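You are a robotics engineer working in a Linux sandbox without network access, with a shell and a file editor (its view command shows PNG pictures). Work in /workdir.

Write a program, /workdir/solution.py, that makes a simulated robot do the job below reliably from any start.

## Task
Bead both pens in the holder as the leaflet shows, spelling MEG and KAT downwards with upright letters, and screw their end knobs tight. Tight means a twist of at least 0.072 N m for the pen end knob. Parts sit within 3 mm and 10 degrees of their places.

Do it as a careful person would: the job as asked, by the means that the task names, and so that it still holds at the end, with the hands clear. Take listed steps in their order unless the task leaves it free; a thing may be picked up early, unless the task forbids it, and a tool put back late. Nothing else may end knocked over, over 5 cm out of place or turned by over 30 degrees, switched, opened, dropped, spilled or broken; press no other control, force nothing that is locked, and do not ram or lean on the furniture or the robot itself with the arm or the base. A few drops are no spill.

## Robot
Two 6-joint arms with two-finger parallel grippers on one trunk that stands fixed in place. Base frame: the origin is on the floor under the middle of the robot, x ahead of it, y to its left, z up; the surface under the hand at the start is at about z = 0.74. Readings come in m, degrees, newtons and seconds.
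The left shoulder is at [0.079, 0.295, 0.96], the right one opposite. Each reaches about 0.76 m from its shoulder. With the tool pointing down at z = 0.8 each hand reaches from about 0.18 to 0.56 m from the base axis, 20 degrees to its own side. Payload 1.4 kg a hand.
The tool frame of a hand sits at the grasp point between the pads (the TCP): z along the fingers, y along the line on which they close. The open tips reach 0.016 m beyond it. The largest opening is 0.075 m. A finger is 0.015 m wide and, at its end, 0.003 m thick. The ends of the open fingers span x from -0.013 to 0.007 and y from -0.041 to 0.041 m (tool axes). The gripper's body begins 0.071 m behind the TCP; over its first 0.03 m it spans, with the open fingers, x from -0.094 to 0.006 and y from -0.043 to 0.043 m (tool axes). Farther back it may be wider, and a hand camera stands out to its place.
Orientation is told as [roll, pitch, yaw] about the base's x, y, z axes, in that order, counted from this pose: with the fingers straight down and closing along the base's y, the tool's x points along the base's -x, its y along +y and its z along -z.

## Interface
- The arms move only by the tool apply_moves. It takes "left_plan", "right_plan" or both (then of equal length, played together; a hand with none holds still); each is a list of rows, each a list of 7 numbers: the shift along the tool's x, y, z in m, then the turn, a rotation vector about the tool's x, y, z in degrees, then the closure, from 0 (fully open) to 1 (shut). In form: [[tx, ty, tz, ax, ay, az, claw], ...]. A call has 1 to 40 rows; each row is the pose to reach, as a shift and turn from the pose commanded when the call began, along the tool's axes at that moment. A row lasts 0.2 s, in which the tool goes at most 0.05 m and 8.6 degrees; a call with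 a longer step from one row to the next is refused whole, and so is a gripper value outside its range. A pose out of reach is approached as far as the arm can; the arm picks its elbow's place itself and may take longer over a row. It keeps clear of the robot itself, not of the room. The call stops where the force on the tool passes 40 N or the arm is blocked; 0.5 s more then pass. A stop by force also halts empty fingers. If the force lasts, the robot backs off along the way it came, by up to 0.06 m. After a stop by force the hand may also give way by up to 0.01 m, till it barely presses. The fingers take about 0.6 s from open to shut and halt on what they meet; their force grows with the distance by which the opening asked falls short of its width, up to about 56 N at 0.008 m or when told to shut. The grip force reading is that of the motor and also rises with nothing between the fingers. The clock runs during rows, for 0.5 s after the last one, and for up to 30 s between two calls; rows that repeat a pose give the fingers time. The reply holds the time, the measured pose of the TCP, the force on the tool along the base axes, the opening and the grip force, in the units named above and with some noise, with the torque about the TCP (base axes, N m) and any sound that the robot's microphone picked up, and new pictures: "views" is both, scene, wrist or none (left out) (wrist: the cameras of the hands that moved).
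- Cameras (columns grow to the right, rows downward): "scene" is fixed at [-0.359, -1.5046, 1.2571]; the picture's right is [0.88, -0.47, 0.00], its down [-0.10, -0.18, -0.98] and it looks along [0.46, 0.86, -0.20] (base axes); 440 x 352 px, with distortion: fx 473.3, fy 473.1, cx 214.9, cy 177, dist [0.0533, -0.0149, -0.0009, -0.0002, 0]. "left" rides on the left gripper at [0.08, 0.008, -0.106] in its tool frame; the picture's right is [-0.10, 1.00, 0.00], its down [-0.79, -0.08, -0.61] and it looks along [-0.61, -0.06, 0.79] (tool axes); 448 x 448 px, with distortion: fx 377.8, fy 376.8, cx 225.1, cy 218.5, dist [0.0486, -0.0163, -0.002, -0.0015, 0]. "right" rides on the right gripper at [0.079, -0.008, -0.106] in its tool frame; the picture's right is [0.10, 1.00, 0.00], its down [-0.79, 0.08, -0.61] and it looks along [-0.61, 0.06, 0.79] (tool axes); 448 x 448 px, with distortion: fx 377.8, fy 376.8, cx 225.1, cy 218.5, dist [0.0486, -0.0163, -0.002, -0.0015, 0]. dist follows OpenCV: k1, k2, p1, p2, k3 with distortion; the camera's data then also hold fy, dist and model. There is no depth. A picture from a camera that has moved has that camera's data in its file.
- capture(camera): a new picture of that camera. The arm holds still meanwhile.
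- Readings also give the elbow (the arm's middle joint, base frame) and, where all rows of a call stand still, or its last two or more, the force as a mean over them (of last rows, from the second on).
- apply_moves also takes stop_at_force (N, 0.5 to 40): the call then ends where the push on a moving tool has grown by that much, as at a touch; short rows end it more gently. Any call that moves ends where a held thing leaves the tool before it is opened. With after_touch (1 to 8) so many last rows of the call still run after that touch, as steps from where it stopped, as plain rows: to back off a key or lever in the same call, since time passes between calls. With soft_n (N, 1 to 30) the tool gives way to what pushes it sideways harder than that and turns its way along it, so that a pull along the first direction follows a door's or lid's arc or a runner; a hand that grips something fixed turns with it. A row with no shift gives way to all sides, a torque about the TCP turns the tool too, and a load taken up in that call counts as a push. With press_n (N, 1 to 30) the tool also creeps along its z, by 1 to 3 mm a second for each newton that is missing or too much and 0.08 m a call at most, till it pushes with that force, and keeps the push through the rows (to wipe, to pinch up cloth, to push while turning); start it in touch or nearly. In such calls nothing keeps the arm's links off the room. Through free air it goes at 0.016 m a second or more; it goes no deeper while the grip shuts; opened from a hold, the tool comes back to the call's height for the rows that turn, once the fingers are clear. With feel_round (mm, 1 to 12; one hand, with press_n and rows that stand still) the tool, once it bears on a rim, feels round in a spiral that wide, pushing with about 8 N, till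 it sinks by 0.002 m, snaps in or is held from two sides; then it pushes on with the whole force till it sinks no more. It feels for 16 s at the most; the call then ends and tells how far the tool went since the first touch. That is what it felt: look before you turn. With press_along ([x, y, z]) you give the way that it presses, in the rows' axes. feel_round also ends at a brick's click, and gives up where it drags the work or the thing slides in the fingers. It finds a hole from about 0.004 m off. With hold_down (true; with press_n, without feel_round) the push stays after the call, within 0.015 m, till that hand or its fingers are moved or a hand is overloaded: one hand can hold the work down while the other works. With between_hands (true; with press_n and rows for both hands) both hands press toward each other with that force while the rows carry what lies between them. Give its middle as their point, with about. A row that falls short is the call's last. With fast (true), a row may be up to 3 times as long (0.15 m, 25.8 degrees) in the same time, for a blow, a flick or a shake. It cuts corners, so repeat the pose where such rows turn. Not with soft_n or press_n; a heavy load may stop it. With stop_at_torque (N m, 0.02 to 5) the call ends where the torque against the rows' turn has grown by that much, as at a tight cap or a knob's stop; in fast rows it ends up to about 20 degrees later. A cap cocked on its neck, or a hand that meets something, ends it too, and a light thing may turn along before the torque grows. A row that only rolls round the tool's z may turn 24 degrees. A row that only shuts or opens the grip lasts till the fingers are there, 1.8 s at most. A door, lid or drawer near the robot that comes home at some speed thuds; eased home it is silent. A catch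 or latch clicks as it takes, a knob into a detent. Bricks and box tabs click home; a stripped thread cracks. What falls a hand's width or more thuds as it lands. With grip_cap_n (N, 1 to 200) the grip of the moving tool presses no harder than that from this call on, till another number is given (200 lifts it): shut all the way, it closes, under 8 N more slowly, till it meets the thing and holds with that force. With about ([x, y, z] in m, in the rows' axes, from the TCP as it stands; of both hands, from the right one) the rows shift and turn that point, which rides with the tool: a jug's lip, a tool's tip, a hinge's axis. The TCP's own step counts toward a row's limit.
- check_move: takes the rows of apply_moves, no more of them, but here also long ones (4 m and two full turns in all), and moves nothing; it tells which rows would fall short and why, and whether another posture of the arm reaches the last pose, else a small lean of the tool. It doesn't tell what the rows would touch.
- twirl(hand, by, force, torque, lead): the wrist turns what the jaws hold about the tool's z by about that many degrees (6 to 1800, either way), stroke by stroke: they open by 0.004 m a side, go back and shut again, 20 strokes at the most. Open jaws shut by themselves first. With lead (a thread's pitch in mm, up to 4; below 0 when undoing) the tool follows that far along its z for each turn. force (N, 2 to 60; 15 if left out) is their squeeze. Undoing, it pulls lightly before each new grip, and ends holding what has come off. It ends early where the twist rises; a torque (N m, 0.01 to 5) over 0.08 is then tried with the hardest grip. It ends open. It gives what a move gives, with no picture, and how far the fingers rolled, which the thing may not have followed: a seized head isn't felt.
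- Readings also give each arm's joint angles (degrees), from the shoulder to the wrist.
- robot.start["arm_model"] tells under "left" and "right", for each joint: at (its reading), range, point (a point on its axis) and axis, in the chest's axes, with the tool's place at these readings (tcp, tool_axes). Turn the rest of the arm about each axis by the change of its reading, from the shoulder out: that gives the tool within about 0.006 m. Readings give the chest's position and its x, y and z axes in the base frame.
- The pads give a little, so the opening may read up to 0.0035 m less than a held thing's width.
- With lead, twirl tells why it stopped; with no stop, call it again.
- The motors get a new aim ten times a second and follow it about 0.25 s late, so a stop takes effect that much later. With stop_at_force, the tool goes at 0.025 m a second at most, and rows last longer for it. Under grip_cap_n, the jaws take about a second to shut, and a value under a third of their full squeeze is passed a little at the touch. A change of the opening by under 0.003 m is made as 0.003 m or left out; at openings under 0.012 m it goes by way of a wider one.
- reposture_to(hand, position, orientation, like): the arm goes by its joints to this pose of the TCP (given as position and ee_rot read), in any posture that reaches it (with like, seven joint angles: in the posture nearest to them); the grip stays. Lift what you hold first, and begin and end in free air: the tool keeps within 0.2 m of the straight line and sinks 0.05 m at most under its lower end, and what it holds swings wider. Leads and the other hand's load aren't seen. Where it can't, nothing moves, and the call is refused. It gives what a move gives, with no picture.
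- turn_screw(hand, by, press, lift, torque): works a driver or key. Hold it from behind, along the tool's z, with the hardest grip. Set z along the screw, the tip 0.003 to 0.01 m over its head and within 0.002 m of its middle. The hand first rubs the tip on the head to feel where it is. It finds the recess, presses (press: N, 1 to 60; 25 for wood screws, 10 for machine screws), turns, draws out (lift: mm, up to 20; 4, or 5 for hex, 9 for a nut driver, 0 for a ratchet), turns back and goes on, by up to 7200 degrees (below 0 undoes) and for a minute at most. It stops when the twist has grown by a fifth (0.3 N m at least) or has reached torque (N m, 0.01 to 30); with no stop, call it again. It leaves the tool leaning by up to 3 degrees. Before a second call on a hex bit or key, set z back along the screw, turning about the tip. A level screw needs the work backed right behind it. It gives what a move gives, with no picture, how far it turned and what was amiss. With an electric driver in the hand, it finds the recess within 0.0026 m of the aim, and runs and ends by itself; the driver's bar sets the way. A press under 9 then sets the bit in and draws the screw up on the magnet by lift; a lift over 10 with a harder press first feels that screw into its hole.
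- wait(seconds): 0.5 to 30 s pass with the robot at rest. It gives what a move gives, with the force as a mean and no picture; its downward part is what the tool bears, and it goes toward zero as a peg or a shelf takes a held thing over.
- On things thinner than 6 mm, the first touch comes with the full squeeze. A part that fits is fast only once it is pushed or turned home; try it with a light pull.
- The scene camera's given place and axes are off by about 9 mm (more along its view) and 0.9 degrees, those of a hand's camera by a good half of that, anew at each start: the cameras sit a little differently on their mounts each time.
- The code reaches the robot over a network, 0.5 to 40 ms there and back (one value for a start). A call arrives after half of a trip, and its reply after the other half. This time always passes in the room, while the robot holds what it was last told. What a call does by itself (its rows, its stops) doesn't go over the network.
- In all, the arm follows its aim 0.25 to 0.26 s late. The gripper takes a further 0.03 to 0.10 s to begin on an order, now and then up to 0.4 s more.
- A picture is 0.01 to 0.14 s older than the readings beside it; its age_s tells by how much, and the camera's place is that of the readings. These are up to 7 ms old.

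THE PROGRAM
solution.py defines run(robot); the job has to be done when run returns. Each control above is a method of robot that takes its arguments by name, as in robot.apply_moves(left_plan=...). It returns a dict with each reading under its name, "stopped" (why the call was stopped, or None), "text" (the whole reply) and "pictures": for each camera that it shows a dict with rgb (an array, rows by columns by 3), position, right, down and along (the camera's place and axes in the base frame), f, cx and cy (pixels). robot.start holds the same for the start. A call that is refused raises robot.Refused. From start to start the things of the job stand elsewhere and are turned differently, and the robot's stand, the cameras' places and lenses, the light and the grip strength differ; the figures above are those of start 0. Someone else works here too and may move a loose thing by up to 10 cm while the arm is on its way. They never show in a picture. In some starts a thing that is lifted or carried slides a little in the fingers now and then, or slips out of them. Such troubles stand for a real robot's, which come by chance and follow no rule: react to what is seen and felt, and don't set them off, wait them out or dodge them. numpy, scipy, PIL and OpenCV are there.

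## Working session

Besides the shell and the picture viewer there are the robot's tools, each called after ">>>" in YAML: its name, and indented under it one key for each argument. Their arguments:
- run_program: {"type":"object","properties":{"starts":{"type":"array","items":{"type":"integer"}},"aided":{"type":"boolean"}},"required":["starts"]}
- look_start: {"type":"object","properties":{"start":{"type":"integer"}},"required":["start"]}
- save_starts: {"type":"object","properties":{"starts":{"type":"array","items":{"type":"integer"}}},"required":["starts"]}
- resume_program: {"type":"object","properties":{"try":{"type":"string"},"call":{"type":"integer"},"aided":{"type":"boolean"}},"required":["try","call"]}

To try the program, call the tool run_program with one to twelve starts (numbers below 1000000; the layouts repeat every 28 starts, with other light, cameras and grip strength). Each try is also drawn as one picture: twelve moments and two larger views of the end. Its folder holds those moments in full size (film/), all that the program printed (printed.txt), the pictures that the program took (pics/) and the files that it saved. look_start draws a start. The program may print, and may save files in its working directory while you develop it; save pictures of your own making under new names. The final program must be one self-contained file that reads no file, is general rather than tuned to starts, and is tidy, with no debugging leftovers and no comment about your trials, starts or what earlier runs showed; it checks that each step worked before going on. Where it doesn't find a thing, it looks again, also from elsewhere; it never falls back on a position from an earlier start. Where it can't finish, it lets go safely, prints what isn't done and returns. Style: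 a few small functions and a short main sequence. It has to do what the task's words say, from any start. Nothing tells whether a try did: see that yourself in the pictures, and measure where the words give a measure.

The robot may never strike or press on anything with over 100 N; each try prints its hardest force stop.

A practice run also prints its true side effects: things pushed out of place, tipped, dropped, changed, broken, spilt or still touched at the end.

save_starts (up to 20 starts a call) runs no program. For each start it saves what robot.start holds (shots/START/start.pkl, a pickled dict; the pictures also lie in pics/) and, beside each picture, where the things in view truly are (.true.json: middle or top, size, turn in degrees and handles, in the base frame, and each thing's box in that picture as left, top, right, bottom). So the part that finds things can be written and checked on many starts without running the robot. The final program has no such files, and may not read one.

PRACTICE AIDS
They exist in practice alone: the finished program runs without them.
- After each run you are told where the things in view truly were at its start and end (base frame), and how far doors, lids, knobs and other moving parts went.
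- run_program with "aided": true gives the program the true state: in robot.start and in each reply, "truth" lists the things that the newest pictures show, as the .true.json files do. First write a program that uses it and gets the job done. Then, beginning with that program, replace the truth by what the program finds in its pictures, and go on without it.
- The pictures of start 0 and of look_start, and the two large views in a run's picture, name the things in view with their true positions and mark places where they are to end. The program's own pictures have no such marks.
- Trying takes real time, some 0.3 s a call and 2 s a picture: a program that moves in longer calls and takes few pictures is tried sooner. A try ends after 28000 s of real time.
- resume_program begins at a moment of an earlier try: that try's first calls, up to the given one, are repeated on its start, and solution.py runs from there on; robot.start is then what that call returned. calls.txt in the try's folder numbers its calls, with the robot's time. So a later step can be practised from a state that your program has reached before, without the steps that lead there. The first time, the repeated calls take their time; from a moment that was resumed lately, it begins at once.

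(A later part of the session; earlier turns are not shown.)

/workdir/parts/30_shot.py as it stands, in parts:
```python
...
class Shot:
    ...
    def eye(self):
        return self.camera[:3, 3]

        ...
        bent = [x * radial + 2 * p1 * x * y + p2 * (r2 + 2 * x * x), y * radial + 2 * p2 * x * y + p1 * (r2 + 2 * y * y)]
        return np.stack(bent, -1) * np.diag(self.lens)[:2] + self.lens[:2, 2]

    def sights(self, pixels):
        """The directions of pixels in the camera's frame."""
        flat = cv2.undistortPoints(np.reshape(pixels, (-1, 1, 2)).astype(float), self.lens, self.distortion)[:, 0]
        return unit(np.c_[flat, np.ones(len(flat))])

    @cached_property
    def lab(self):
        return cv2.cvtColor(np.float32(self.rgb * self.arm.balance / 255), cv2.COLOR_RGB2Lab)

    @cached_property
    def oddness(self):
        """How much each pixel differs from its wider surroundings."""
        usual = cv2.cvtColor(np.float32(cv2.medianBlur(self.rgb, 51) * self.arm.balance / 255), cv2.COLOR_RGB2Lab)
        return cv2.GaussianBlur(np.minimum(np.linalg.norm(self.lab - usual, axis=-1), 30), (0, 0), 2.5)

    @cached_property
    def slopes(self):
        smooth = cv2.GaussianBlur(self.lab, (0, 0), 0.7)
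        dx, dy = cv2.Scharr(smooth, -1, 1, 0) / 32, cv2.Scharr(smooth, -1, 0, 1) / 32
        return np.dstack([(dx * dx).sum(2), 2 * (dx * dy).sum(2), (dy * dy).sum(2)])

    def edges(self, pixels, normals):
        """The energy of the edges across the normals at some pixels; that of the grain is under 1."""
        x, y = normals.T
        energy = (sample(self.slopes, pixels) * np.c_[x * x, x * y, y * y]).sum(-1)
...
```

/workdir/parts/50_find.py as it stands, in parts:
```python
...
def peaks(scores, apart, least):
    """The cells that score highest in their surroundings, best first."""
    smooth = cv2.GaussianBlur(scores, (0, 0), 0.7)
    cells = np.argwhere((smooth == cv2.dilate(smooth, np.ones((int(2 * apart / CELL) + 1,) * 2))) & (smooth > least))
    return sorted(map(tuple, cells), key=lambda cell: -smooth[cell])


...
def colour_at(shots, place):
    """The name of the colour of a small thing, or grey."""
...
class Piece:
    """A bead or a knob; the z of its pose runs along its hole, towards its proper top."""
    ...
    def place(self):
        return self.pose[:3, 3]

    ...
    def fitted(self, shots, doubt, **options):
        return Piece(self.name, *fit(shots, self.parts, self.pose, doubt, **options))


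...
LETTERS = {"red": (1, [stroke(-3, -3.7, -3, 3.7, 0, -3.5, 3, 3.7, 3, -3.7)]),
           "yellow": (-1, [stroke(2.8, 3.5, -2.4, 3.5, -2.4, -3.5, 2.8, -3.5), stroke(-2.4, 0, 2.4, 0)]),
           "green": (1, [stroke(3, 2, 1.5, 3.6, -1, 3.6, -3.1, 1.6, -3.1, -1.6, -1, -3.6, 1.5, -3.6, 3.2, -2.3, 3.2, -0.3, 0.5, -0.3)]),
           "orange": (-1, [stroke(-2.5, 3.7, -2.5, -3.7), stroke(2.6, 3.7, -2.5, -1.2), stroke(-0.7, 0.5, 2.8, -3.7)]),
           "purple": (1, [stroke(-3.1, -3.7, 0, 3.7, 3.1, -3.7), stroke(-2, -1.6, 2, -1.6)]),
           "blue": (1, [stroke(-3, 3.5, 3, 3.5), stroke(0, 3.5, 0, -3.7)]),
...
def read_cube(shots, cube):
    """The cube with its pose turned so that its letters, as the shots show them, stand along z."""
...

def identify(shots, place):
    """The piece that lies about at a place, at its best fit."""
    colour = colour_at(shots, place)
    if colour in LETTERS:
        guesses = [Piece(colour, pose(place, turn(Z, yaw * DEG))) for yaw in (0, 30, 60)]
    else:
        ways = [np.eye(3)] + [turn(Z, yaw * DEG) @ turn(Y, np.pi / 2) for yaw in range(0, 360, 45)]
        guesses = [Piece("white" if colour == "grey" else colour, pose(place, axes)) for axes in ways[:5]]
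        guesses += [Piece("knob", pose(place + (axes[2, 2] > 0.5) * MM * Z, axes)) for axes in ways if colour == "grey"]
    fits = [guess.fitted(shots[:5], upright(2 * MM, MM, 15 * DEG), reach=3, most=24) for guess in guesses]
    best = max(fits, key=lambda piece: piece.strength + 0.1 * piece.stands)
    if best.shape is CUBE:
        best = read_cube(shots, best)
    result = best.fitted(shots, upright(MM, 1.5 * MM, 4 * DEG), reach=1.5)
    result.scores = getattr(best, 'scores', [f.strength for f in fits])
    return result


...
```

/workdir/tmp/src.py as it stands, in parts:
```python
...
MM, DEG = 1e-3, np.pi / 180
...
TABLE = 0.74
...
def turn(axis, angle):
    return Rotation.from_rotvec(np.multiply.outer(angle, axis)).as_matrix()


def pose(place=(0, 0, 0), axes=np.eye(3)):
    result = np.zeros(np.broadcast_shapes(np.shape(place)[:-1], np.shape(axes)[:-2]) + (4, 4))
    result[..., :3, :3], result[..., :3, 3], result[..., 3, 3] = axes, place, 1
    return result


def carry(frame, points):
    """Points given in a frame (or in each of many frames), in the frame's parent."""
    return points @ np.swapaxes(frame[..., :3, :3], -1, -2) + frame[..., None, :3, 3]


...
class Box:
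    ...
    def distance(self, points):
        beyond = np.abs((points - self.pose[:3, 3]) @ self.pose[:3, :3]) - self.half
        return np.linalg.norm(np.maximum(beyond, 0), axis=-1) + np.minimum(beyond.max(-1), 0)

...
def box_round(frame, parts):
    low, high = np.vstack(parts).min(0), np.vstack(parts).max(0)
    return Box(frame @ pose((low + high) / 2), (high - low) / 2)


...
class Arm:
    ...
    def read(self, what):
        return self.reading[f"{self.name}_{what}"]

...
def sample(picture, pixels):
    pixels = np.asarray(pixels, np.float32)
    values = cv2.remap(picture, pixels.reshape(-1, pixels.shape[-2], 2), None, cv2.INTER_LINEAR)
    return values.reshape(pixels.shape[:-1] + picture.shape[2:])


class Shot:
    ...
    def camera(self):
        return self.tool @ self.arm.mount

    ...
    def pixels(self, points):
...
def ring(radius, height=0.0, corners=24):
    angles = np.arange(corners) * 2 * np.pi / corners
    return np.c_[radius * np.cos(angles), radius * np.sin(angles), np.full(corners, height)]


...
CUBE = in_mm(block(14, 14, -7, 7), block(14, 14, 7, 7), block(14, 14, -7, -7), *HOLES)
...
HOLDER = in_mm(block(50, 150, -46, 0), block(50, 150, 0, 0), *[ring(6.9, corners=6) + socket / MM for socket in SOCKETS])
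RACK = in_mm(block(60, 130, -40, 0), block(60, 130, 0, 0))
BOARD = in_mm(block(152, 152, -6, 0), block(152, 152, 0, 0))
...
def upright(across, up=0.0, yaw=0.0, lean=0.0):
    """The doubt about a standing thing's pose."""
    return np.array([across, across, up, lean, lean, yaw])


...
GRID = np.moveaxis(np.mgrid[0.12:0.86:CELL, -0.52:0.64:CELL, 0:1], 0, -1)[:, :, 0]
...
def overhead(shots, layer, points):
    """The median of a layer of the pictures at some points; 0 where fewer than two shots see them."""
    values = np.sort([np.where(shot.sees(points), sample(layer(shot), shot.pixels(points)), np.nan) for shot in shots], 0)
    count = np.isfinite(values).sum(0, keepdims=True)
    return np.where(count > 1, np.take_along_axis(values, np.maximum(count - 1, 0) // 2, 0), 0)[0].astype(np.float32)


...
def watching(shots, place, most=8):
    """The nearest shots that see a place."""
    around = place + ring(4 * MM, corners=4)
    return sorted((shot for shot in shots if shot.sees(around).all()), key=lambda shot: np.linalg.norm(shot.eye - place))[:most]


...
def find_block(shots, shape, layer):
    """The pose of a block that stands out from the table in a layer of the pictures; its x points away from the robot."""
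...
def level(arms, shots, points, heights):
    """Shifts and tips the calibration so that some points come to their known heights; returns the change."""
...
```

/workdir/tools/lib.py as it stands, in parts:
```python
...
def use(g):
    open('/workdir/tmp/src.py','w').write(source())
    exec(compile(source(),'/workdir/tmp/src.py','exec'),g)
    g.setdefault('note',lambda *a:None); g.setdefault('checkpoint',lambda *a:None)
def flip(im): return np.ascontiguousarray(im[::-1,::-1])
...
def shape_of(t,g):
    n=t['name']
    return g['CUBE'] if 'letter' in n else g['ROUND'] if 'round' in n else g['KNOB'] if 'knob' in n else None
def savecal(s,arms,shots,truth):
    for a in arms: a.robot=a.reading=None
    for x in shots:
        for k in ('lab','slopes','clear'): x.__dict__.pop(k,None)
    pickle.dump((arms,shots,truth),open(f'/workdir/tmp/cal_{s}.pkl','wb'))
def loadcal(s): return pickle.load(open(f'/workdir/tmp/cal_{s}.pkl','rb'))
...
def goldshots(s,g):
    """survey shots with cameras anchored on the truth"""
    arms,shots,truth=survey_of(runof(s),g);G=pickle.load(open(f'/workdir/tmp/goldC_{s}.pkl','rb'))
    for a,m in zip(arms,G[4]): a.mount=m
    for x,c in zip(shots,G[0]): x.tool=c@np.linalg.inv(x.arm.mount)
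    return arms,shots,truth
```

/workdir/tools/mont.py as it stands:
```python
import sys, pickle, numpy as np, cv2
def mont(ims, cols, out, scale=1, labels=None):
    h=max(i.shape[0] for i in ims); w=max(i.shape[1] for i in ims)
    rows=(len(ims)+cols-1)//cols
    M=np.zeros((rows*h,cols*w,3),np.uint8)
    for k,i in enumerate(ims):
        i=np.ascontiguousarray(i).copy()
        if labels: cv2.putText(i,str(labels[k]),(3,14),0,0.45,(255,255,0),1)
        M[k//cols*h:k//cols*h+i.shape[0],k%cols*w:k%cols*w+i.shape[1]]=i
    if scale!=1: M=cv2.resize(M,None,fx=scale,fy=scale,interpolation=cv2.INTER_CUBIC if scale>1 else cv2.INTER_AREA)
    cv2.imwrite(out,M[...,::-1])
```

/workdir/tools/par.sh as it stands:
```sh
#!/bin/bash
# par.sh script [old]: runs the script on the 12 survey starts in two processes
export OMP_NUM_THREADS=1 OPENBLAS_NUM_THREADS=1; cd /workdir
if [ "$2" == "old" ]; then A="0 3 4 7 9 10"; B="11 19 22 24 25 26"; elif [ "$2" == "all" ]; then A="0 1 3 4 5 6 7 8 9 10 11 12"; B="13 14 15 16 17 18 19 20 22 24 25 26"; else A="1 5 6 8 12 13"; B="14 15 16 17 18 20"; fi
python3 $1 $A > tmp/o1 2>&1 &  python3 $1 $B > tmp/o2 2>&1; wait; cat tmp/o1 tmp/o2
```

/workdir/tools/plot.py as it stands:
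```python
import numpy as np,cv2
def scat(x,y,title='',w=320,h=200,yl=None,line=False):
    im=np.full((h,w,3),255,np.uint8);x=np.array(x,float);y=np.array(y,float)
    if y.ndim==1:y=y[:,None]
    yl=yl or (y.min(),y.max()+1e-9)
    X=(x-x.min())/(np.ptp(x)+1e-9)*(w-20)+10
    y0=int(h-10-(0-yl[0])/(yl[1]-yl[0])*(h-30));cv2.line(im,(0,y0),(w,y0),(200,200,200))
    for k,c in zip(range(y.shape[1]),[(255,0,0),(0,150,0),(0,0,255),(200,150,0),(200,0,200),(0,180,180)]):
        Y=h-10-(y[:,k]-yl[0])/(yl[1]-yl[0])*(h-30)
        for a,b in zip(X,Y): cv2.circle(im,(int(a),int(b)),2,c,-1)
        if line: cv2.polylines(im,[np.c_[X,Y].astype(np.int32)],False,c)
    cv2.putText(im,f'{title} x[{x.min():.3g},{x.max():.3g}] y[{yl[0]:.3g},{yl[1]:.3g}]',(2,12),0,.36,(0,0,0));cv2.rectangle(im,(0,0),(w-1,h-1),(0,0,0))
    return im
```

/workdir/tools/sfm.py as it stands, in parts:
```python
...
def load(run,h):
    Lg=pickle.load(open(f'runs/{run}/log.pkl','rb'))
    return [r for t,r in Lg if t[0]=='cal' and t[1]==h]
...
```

View /workdir/tmp/a.png

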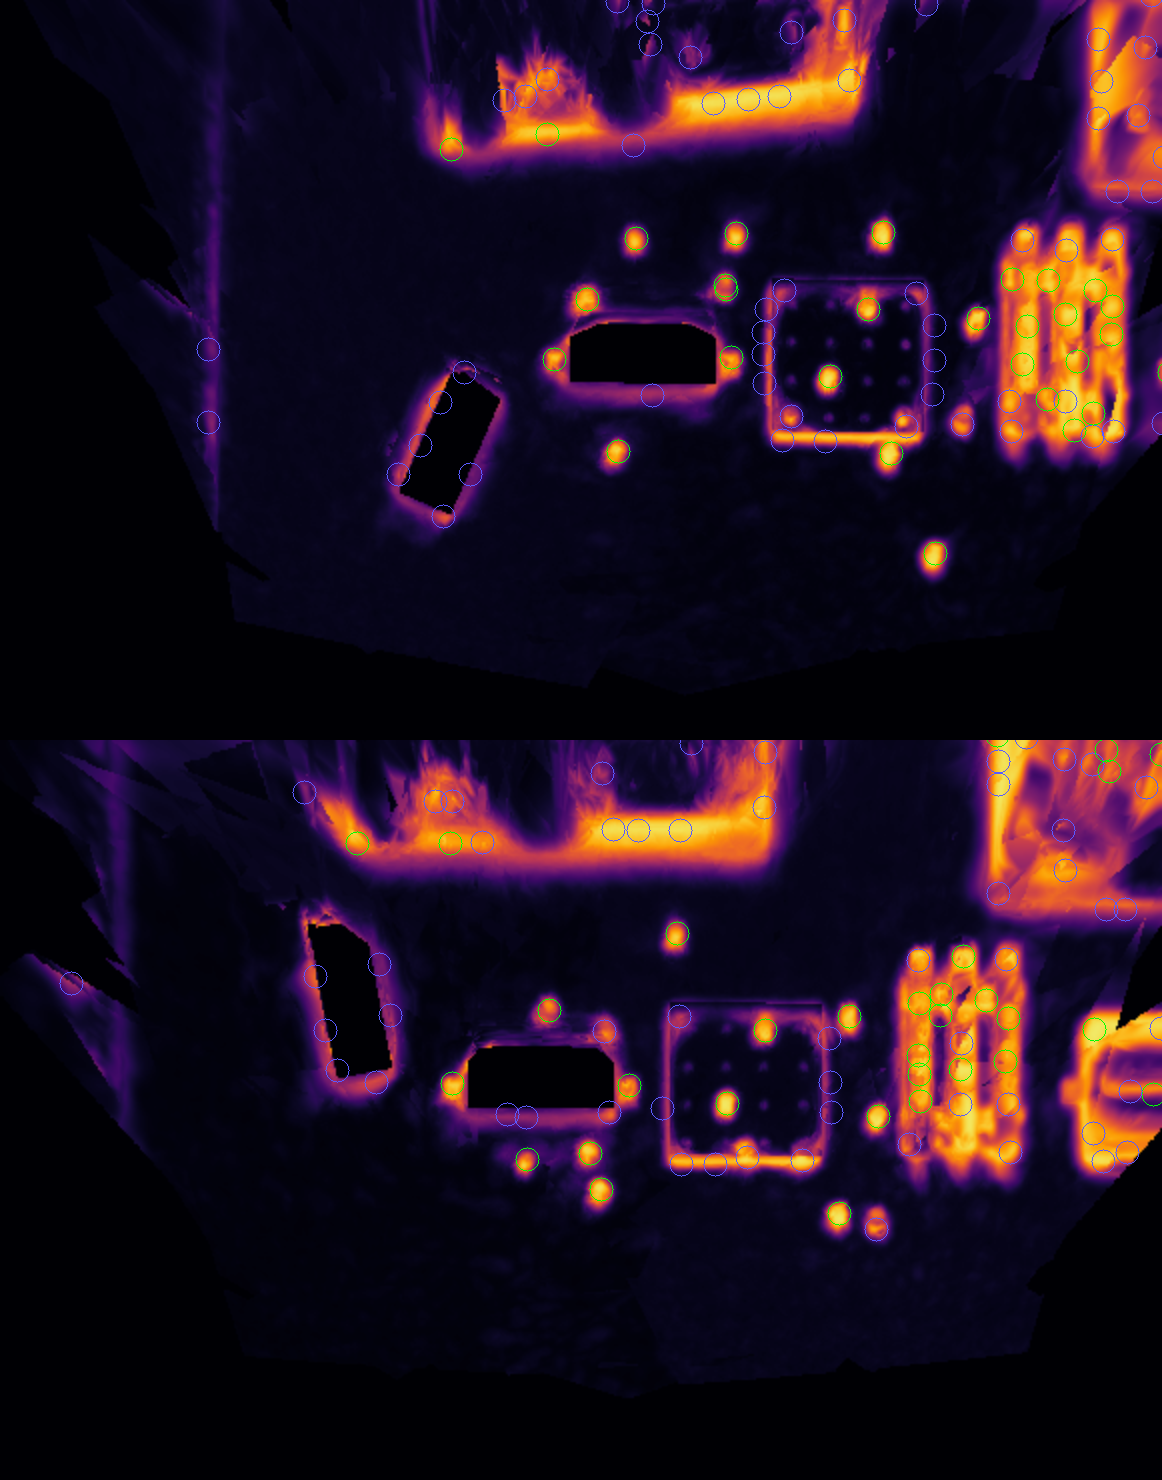

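```bash
cd /workdir; cat > tools/t29.py <<'E'
from lib import *
use(globals())
import warnings;warnings.simplefilter('ignore')
ims=[]
for s in (1,6,8,12,13,14,16,18):
    arms,shots,truth=goldshots(s,globals());row=[]
    for t in sorted([t for t in truth if t['name'].startswith(('white','black r','pen end'))],key=lambda t:t['name']):
        c=np.array(t['centre']);own=watching(shots,c)
        u=np.arange(20,-20,-.5)*MM;G=c+u[:,None,None]*X+u[None,:,None]*Y+6*MM*Z
        row.append(np.median([sample(x.rgb,x.pixels(G)) for x in own],0).astype(np.uint8))
        x=own[0];G=c-u[:,None,None]*(-x.camera[:3,1])+u[None,:,None]*x.camera[:3,0]
        row.append(sample(x.rgb,x.pixels(G)))
    ims+=(row+[np.zeros((80,80,3),np.uint8)]*12)[:12]
mont(ims,12,'tmp/a.png',scale=1.5)
E
python3 tools/t29.py
```

```text
(no output)
```

View /workdir/tmp/a.png

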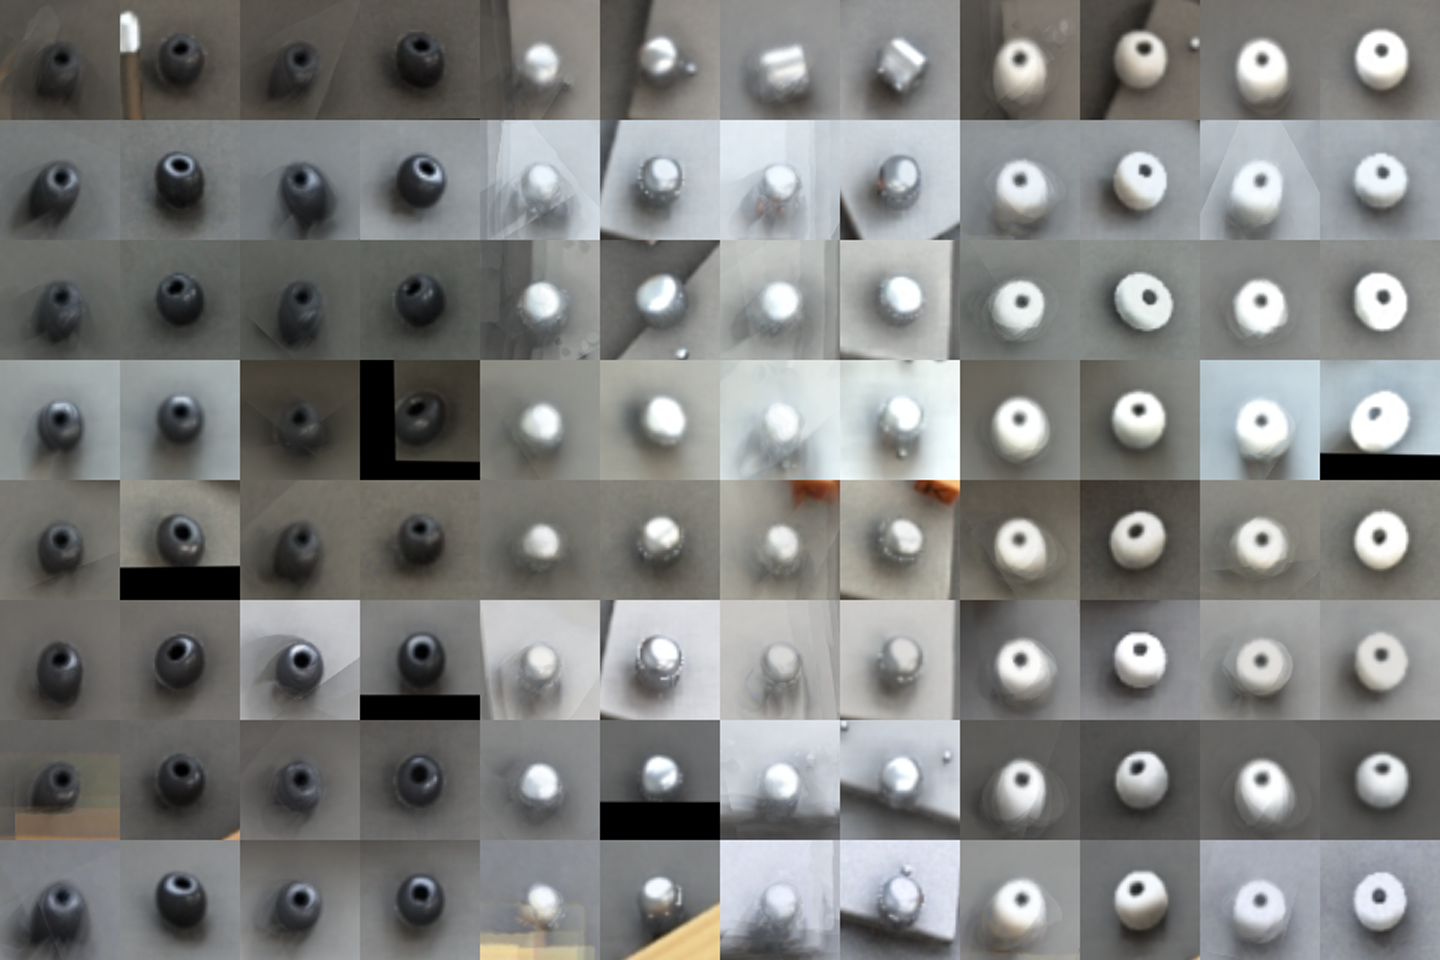

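```bash
cd /workdir; python3 - <<'E'
p='parts/30_shot.py';s=open(p).read()
s=s.replace('''    @cached_property
    def slopes(self):''','''    @cached_property
    def spottiness(self):
        """How much each pixel is the middle of a spot of about a bead's size; straight edges count for nothing."""
        best = 0
        for size in (3.5, 5.5):
            smooth = cv2.GaussianBlur(np.log(self.rgb + np.float32(20)), (0, 0), size)
            xx, yy, xy = (cv2.Sobel(smooth, -1, *order) / 4 for order in ((2, 0), (0, 2), (1, 1)))
            best = np.maximum(best, size ** 2 * np.sqrt(np.maximum(xx * yy - xy * xy, 0).mean(2)))
        return best

    @cached_property
    def slopes(self):''')
open(p,'w').write(s)
E
cat > tools/t30.py <<'E'
from lib import *
use(globals())
for s in map(int,sys.argv[1:]):
    arms,shots,truth=loadcal(s)
    B=[(find_block(shots,sh,l)[0],sh) for sh,l in ((HOLDER,woodness),(RACK,woodness),(BOARD,lightness))]
    if s in (9,25): B=[B[0],B[2]] if s==25 else [B[2]]
    ch=level(arms,shots,np.vstack([carry(f,sh[1]) for f,sh in B]),np.concatenate([np.full(8,TABLE+np.ptp(sh[0][:,2])) for f,sh in B]))
    boxes=[box_round(ch@f,sh) for f,sh in B]
    for a in arms: a.screens+=boxes[:-1]
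    b=[t for t in truth if 'peg' in t['name']][0];off=np.r_[boxes[-1].pose[:2,3]-b['centre'][:2],0]
    for t in truth: t['centre']=np.array(t['centre'])+off
    arms[0].boxes=boxes
    for x in shots: x.__dict__.pop('oddness',None)
    savecal(s+100,arms,shots,truth)
E
tools/par.sh tools/t30.py all
cat > tools/t28.py <<'E'
from lib import *
use(globals())
ims=[]
for s in (6,18,8,13):
    arms,shots,truth=loadcal(s+100);boxes=arms[0].boxes
    board=boxes[-1];points = GRID + np.where(board.distance(GRID + board.pose[2, 3] * Z) < 0, TABLE + 17 * MM, TABLE + 9 * MM)[..., None] * Z
    odd = overhead(shots, lambda shot: shot.spottiness, points)
    im=cv2.resize(cv2.applyColorMap(np.uint8(np.clip(odd*1200,0,255)),cv2.COLORMAP_INFERNO)[...,::-1],None,fx=2,fy=2)
    for t in truth:
        if shape_of(t,globals()) is None: continue
        c=(t['centre']-GRID[0,0])/MM;cv2.circle(im,(int(c[1]),int(c[0])),14,(0,255,0) if 'knob' in t['name'] else (90,90,255),1)
    ims.append(flip(im)[50:680,300:1100])
mont(ims,2,'tmp/a.png',scale=.9)
E
python3 tools/t28.py
```

```text
(no output)
```

View /workdir/tmp/a.png

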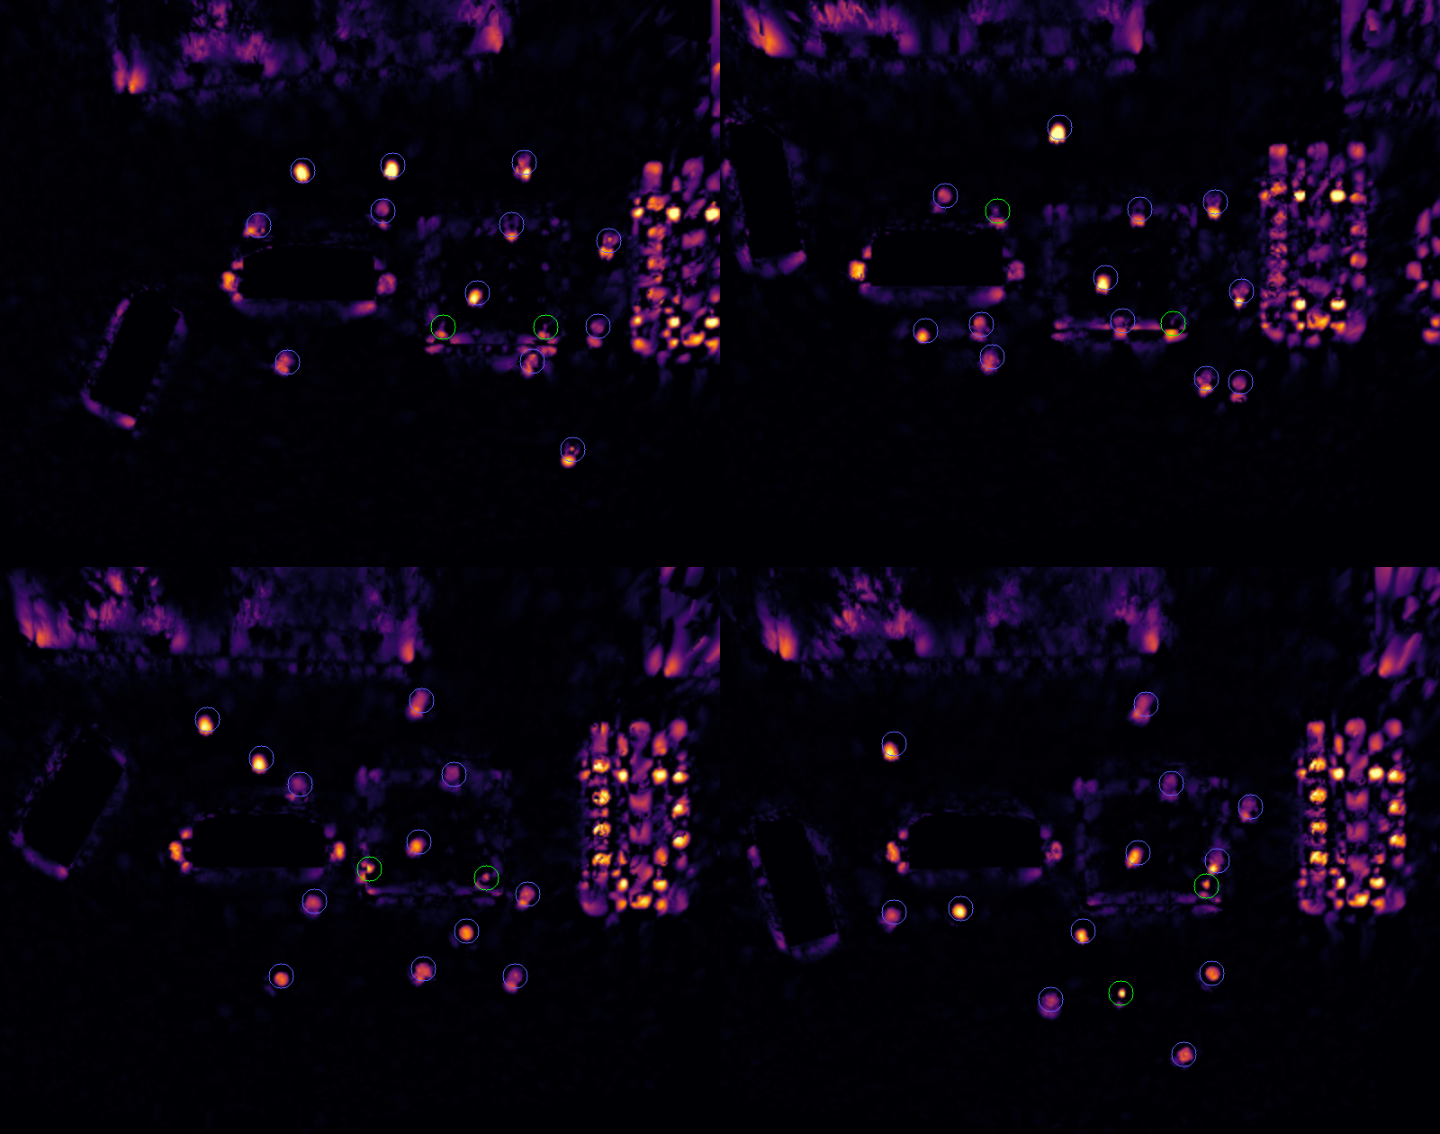

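```bash
cd /workdir; python3 - <<'E'
p='parts/30_shot.py';s=open(p).read()
a=s.index('    @cached_property\n    def spottiness');b=s.index('    @cached_property\n    def slopes')
s=s[:a]+'''    @cached_property
    def spottiness(self):
        """How well each pixel is ringed by edges that face it from about a bead's radius."""
        reach = np.moveaxis(np.mgrid[-16:17, -16:17], 0, -1)[..., ::-1]
        sides = []
        for x, y, _ in ring(1, corners=12):
            facing = np.sqrt(np.maximum(self.slopes @ np.float32([x * x - y * y, 2 * x * y, y * y - x * x]), 0))
            ray = np.exp(-((reach @ [x, y] - 8.5) / 4.5) ** 4 - (reach @ [-y, x] / 2) ** 2)
            sides.append(np.log1p(cv2.filter2D(facing, -1, ray / ray.sum()).clip(0)))
        return np.sort(sides, 0)[:6].mean(0)

'''+s[b:]
open(p,'w').write(s)
E
sed -i 's/odd\*1200/odd*200/; s/17 \* MM/15 * MM/; s/ 9 \* MM/ 7 * MM/' tools/t28.py; time python3 tools/t28.py
```

```text
real	0m19.193s
user	0m18.885s
sys	0m0.662s
```

View /workdir/tmp/a.png

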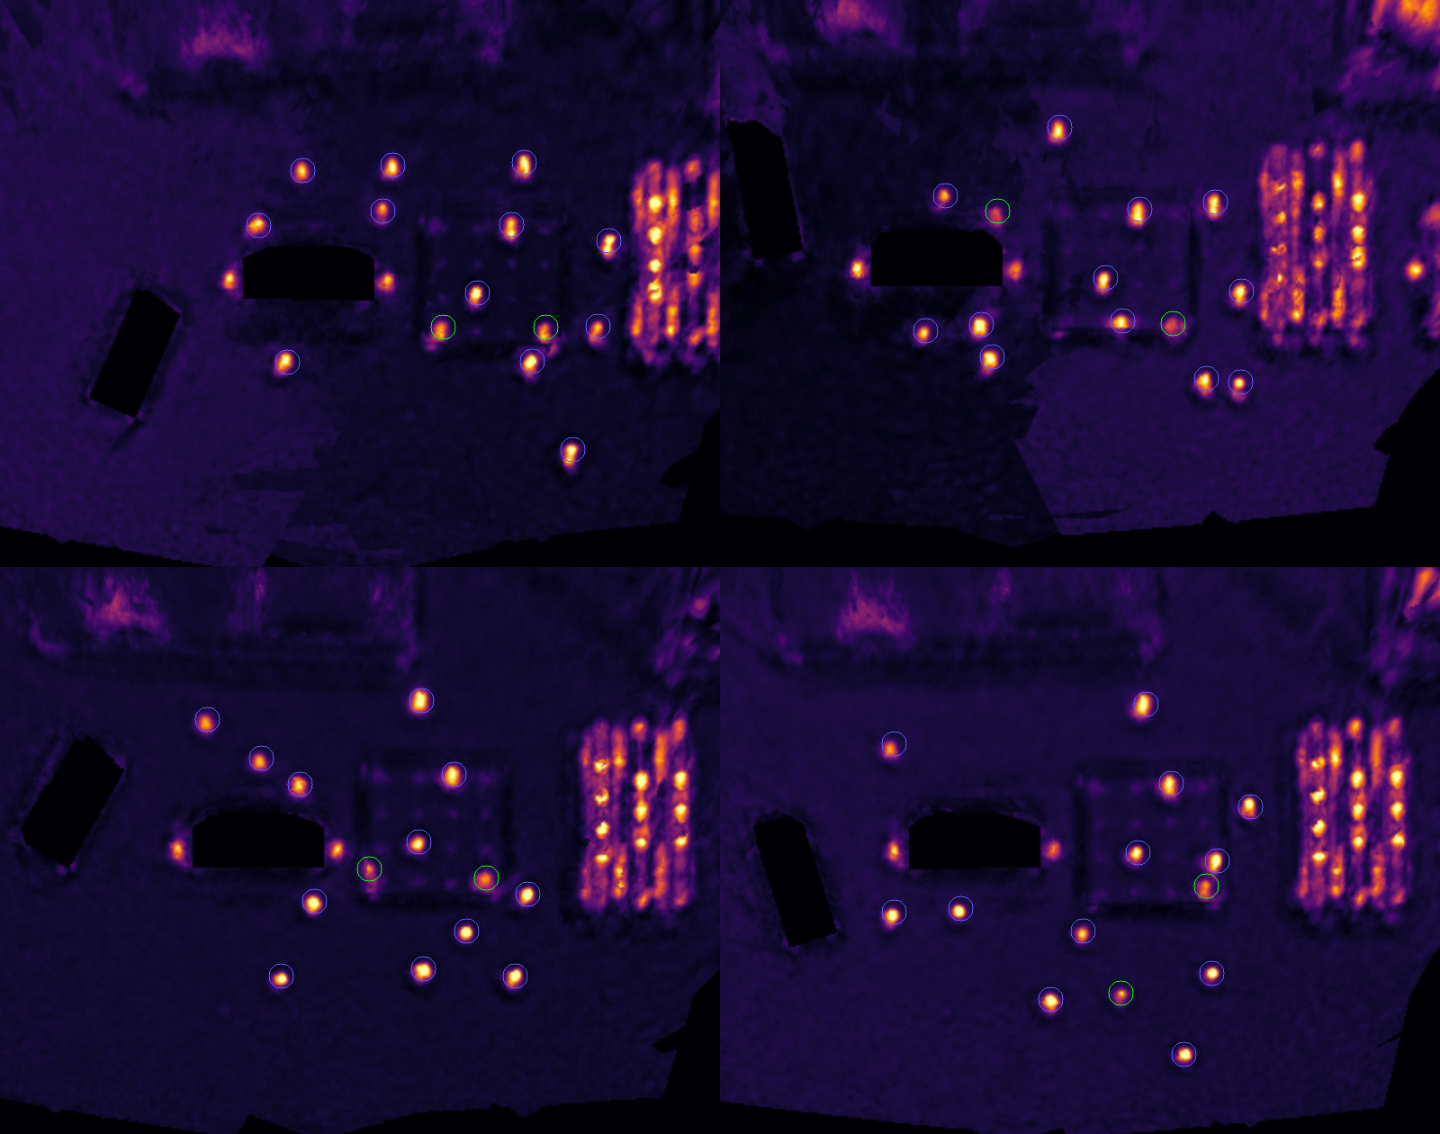

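```bash
cd /workdir; python3 - <<'E'
p='parts/30_shot.py';s=open(p).read()
a=s.index('    @cached_property\n    def oddness');b=s.index('    @cached_property\n    def spottiness')
s=s[:a]+s[b:]
open(p,'w').write(s)
p='parts/50_find.py';s=open(p).read()
s=s[:s.index('def identify(')]+'''def best_fit(shots, name, place):
    """A piece of some kind, fitted in the way that suits the shots best: standing, lying and turned."""
    if name in LETTERS:
        ways = [turn(Z, yaw * DEG) for yaw in (0, 30, 60)]
    else:
        ways = [np.eye(3)] + [turn(Z, yaw * DEG) @ turn(Y, np.pi / 2) for yaw in range(0, 360 if name == "knob" else 180, 45)]
    fits = [Piece(name, pose(place, axes)).fitted(shots[:5], upright(2.5 * MM, MM, 15 * DEG), reach=3, most=24) for axes in ways]
    best = max(fits, key=lambda piece: piece.strength + 0.15 * piece.stands)
    if name in LETTERS:
        best = read_cube(shots, best)
    result = best.fitted(shots, upright(MM, 1.5 * MM, 4 * DEG), reach=1.5)
    result.scores = getattr(best, 'scores', [f.strength for f in fits])
    return result


def identify(shots, place):
    """The piece that lies about at a place."""
    colour = colour_at(shots, place)
    piece = best_fit(shots, "white" if colour == "grey" else colour, place)
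    return best_fit(shots, "knob", place) if colour == "grey" and piece.strength < 1.35 else piece


def find_pieces(shots, board):
    """All that looks like a bead or a knob on the table and on the peg board."""
    points = GRID + np.where(board.distance(GRID + board.pose[2, 3] * Z) < 0, TABLE + 15 * MM, TABLE + 7 * MM)[..., None] * Z
    spots = overhead(shots, lambda shot: shot.spottiness, points)
    around = cv2.medianBlur(np.uint8(100 * spots), 25) / 100
    found = []
    for cell in peaks(spots, 12 * MM, 0.35):
        own = watching(shots, points[cell])
        if len(own) > 1 and around[cell] < 0.35:
            found.append(identify(own, points[cell])); found[-1].odd = spots[cell], around[cell]; found[-1].n = len(own)
    return found


'''
open(p,'w').write(s)
E
cat > tools/t27.py <<'E'
from lib import *
import time
use(globals())
for s in map(int,sys.argv[1:]):
    arms,shots,truth=loadcal(s+100);t0=time.time();boxes=arms[0].boxes
    P=find_pieces(shots,boxes[-1])
    small=[t for t in truth if shape_of(t,globals()) is not None]
    for p in P:
        t=min(small,key=lambda t:np.linalg.norm(t['centre']-p.place));d=np.linalg.norm(t['centre']-p.place);real=d<.015
        if not real and boxes[0].distance(p.place)<.02: continue
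        nm='knob' if 'knob' in t['name'] else t['name'].split()[0]
        good=real and nm==p.name and p.stands==(t['tilt']<20)
        if real: t['hit']=1
        print('OK ' if good else 'BAD' if real else 'FP ',s,p.name,nm if real else '',p.place.round(3),'dz',round((p.place[2]-t['centre'][2])/MM,1),'odd',round(float(p.odd[0]),2),'ar',p.odd[1],'n',p.n,'st',round(p.strength,2),'up',p.pose[2,2].round(1),np.round(p.scores,1 if p.shape is CUBE else 2))
    for t in small:
        if 'hit' not in t: print('MISS',s,t['name'],t['centre'],len(watching(shots,np.array(t['centre']))))
    print('TIME',s,round(time.time()-t0),len(P))
E
cat > tools/stat27.py <<'E'
import re,numpy as np
for tag in ('OK','FP'):
    R=[(l.split()[2],float(re.search(r' st (\S+)',l)[1]),float(re.search(r' odd (\S+)',l)[1]),float(re.search(r' dz (\S+)',l)[1]),float(re.search(r' ar (\S+)',l)[1])) for l in open('/workdir/tmp/o') if l.startswith(tag)]
    for n in sorted({r[0] for r in R}):
        v=np.array([r[1:] for r in R if r[0]==n]);print(tag,n,len(v),'st',np.percentile(v[:,0],[0,10,50,90,100]).round(2),'odd',np.percentile(v[:,1],[0,10,50,90,100]).round(2),'ar',np.percentile(v[:,3],[0,50,100]).round(2),'dz',np.percentile(v[:,2],[0,50,100]) if tag=='OK' else '')
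E
time tools/par.sh tools/t27.py all > tmp/o; python3 tools/stat27.py; grep -v '^OK\|^FP\|^TIME' tmp/o | cut -c1-170; grep TIME tmp/o | tr '\n' ' '
```

```text
OK black 48 st [0.59 0.87 1.13 1.5  1.78] odd [0.68 0.91 1.06 1.37 1.72] ar [0.05 0.11 0.14] dz [-1.7 -0.4  1. ]
OK blue 24 st [1.5  1.54 1.76 1.86 1.92] odd [1.35 1.37 1.51 1.69 1.88] ar [0.06 0.1  0.17] dz [-3.7  -0.15  1.5 ]
OK green 24 st [1.37 1.6  1.79 1.91 2.03] odd [1.16 1.22 1.5  1.81 2.05] ar [0.06 0.1  0.17] dz [-1.8  -0.45  1.8 ]
OK knob 40 st [0.81 0.88 0.98 1.14 1.23] odd [0.73 0.77 0.98 1.14 1.27] ar [0.06 0.12 0.18] dz [-3.8 -0.9  1.1]
OK orange 24 st [1.46 1.56 1.83 1.95 2.05] odd [1.31 1.35 1.54 1.76 1.98] ar [0.06 0.11 0.18] dz [-1.9  -0.15  2.6 ]
OK pink 20 st [1.47 1.54 1.72 1.8  1.81] odd [1.22 1.25 1.38 1.45 1.52] ar [0.09 0.11 0.16] dz [-1.2  -0.15  1.3 ]
OK purple 23 st [1.56 1.61 1.79 1.98 2.05] odd [1.24 1.31 1.55 1.78 1.87] ar [0.07 0.11 0.17] dz [-3.6 -0.6  0.9]
OK red 24 st [1.42 1.52 1.74 1.78 1.88] odd [1.19 1.35 1.54 1.69 1.79] ar [0.07 0.1  0.16] dz [-2.6 -0.2  1.1]
OK teal 24 st [1.3  1.34 1.5  1.61 1.65] odd [1.19 1.24 1.41 1.48 1.64] ar [0.05 0.09 0.12] dz [-0.8   0.05  1.3 ]
OK white 46 st [1.46 1.62 1.83 1.96 2.04] odd [1.06 1.24 1.53 1.76 1.87] ar [0.06 0.1  0.16] dz [-1.7   0.65  5.4 ]
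OK yellow 24 st [1.67 1.79 1.94 2.1  2.14] odd [1.2  1.43 1.58 1.76 2.13] ar [0.06 0.11 0.18] dz [-2.6   0.15  1.4 ]
FP black 27 st [0.31 0.39 0.69 0.9  0.98] odd [0.4  0.44 0.52 0.7  0.81] ar [0.06 0.17 0.31] dz 
FP knob 117 st [0.21 0.51 0.95 1.37 1.54] odd [0.36 0.39 0.51 1.12 1.57] ar [0.07 0.18 0.34] dz 
FP orange 305 st [0.43 0.63 0.89 1.19 1.55] odd [0.37 0.47 0.68 0.97 1.66] ar [0.   0.24 0.34] dz 
FP pink 1 st [1.47 1.47 1.47 1.47 1.47] odd [1.27 1.27 1.27 1.27 1.27] ar [0.13 0.13 0.13] dz 
FP purple 1 st [1.22 1.22 1.22 1.22 1.22] odd [0.99 0.99 0.99 0.99 0.99] ar [0.19 0.19 0.19] dz 
FP white 85 st [1.35 1.42 1.57 1.92 2.17] odd [0.37 0.81 1.5  1.75 2.09] ar [0.   0.28 0.34] dz 
FP yellow 36 st [0.48 0.62 0.98 1.16 1.33] odd [0.46 0.54 0.81 1.04 1.15] ar [0.03 0.22 0.34] dz 
BAD 0 knob knob [ 0.505 -0.045  0.755] dz -1.5 odd 1.11 ar 0.13 n 8 st 0.93 up 0.0 [0.62 0.84 0.71 0.7  0.9  0.77 0.72 0.72 0.66]
BAD 1 knob knob [ 0.462 -0.253  0.746] dz -1.0 odd 1.19 ar 0.1 n 7 st 1.03 up 1.0 [1.05 0.95 0.82 1.08 1.15 1.07 0.88 1.03 1.04]
MISS 4 white round bead [ 0.3167 -0.2699  0.747 ] 1
BAD 5 knob knob [ 0.418 -0.219  0.752] dz -3.5 odd 1.12 ar 0.09 n 8 st 1.0 up 0.0 [0.85 0.94 0.71 0.72 0.99 1.01 1.   0.78 0.73]
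BAD 5 knob knob [ 0.409 -0.103  0.753] dz -3.3 odd 1.0 ar 0.09 n 8 st 0.91 up 0.0 [0.72 0.8  0.64 0.68 0.86 0.87 0.74 0.73 0.66]
BAD 6 pink pink [ 0.552 -0.227  0.752] dz -3.4 odd 1.42 ar 0.11 n 7 st 0.89 up 0.0 [-1.  -6.1 -5.6  3.4 -3.8  1.8]
MISS 6 pen end knob [ 0.4466 -0.2641  0.756 ] 6
BAD 7 pink pink [ 0.576 -0.054  0.752] dz -2.7 odd 1.29 ar 0.13 n 8 st 0.92 up 0.0 [-10.8   7.    1.9   3.1   0.7  -9.3]
MISS 9 purple letter bead [0.5605 0.4036 0.747 ] 1
BAD 14 knob knob [ 0.422 -0.157  0.756] dz -0.0 odd 1.06 ar 0.06 n 8 st 0.99 up 0.0 [0.73 0.95 0.72 0.68 0.7  0.9  0.83 0.84 0.71]
BAD 14 knob knob [ 0.409 -0.041  0.754] dz -2.3 odd 0.98 ar 0.09 n 8 st 0.89 up 0.0 [0.74 1.   0.7  0.78 0.81 0.75 0.83 0.87 0.67]
BAD 18 pink pink [ 0.572 -0.122  0.753] dz -2.0 odd 1.38 ar 0.14 n 8 st 1.04 up 0.0 [-20.9   2.6  -2.4  12.4   8.8 -21.7]
BAD 25 knob white [ 0.489 -0.072  0.751] dz -4.6 odd 0.85 ar 0.1 n 8 st 0.96 up 1.0 [0.95 0.95 0.95 0.97 0.84 0.99 0.9  0.97 0.96]
MISS 25 pen end knob [ 0.5005 -0.1062  0.756 ] 8
TIME 0 9 38 TIME 1 12 42 TIME 3 10 34 TIME 4 8 31 TIME 5 12 39 TIME 6 11 37 TIME 7 11 45 TIME 8 11 39 TIME 9 8 30 TIME 10 11 43 TIME 11 11 41 TIME 12 14 45 TIME 13 11 38 TIME 14 14 53 TIME 15 13 47 TIME 16 15 51 TIME 17 13 43 TIME 18 13 39 TIME 19 8 32 TIME 20 10 30 TIME 22 10 37 TIME 24 10 45 TIME 25 10 37 TIME 26 10 35 
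real	2m17.260s
user	4m21.808s
sys	0m1.087s
```

```bash
cd /workdir; python3 - <<'E'
import sys;sys.path.insert(0,'tools')
from lib import *
ims=[cv2.imread(f'shots/{s}/pics/000_scene.png')[...,::-1] for s in (0,5,9,20)]
mont(ims,2,'tmp/a.png',scale=1.5)
E
```

```text
(no output)
```

View /workdir/tmp/a.png

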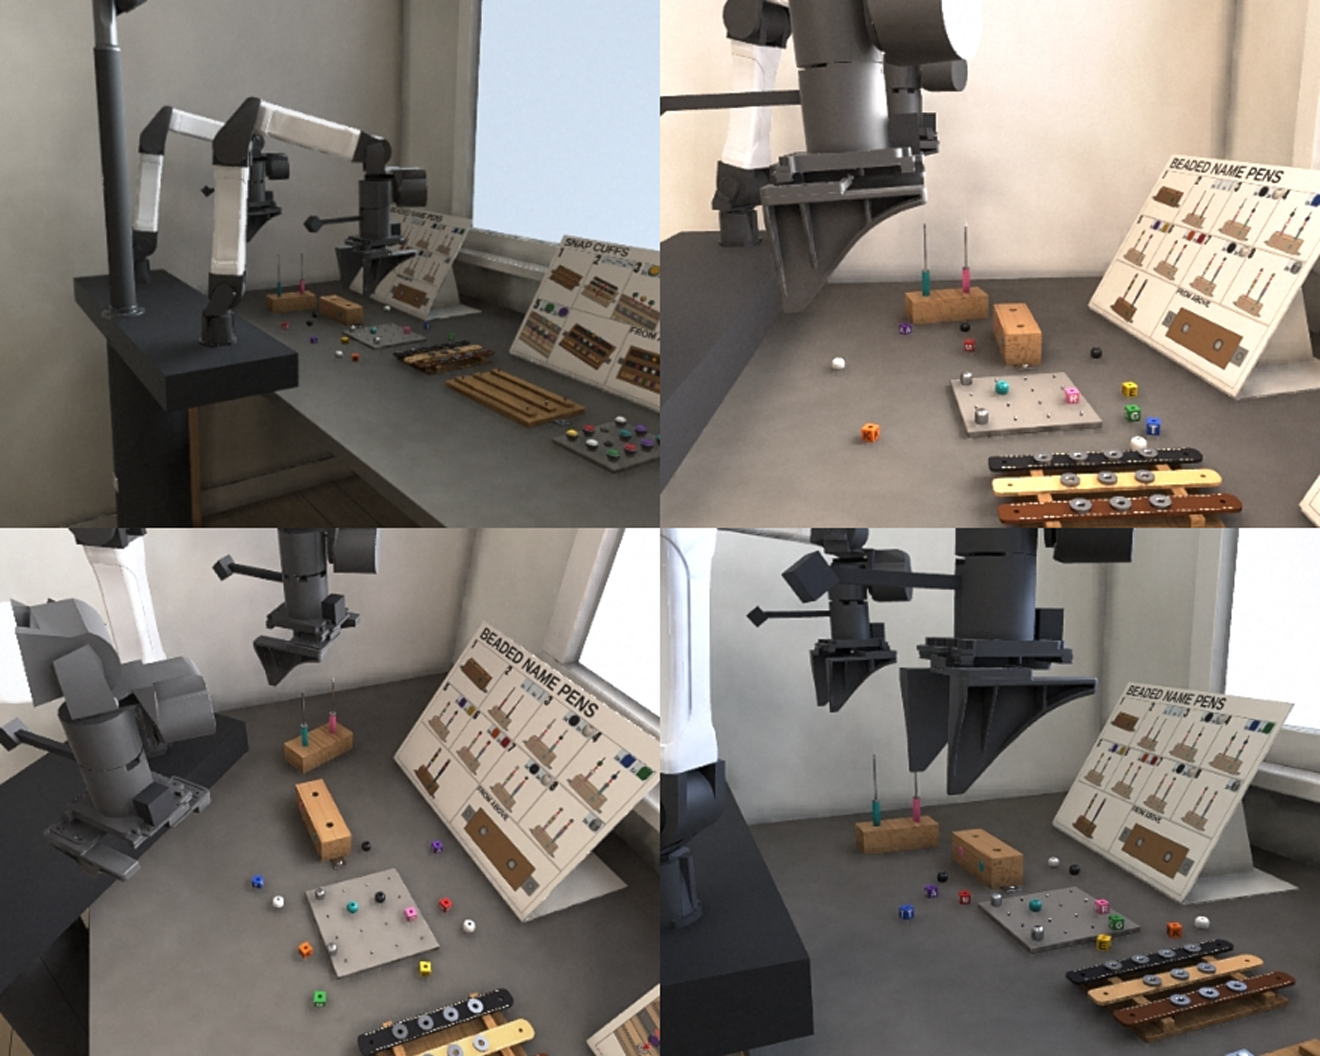

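```bash
cd /workdir; python3 - <<'E'
import json,numpy as np
c=json.load(open('shots/0/pics/000_scene.json'));print({k:c[k] for k in c if k!='dist'})
P=np.array(c['position']);R=np.c_[c['right'],c['down'],c['along']]
def ray(u,v): return R@np.array([(u/1.5-c['cx'])/c['f'],(v/1.5-c['cy'])/c['f'],1])
d=ray(217,341);p=P+d*(-.3-P[1])/d[1];print('base',p);z=p[2]
for uv in ((298,355),(166,375),(74,278)):
    d=ray(*uv);q=P+d*(z-P[2])/d[2];print(q)
    if uv==(298,355): f=q
d=ray(298,387);print(P+d*(f[1]-P[1])/d[1])
E
```

```text
{'position': [-0.359, -1.5046, 1.2571], 'right': [0.8813, -0.4725, 0.0], 'down': [-0.0959, -0.1788, -0.9792], 'along': [0.4627, 0.863, -0.2029], 'f': 473.3, 'cx': 214.9, 'cy': 177.0, 'fy': 473.1, 'model': 'radial', 'age_s': 0.1}
base [ 0.06496846 -0.3         0.85249156]
[ 0.16220199 -0.44248437  0.85249156]
[-0.06883123 -0.43059254  0.85249156]
[-0.07830583  0.37955802  0.85249156]
[ 0.1617417  -0.44248437  0.79340832]
```

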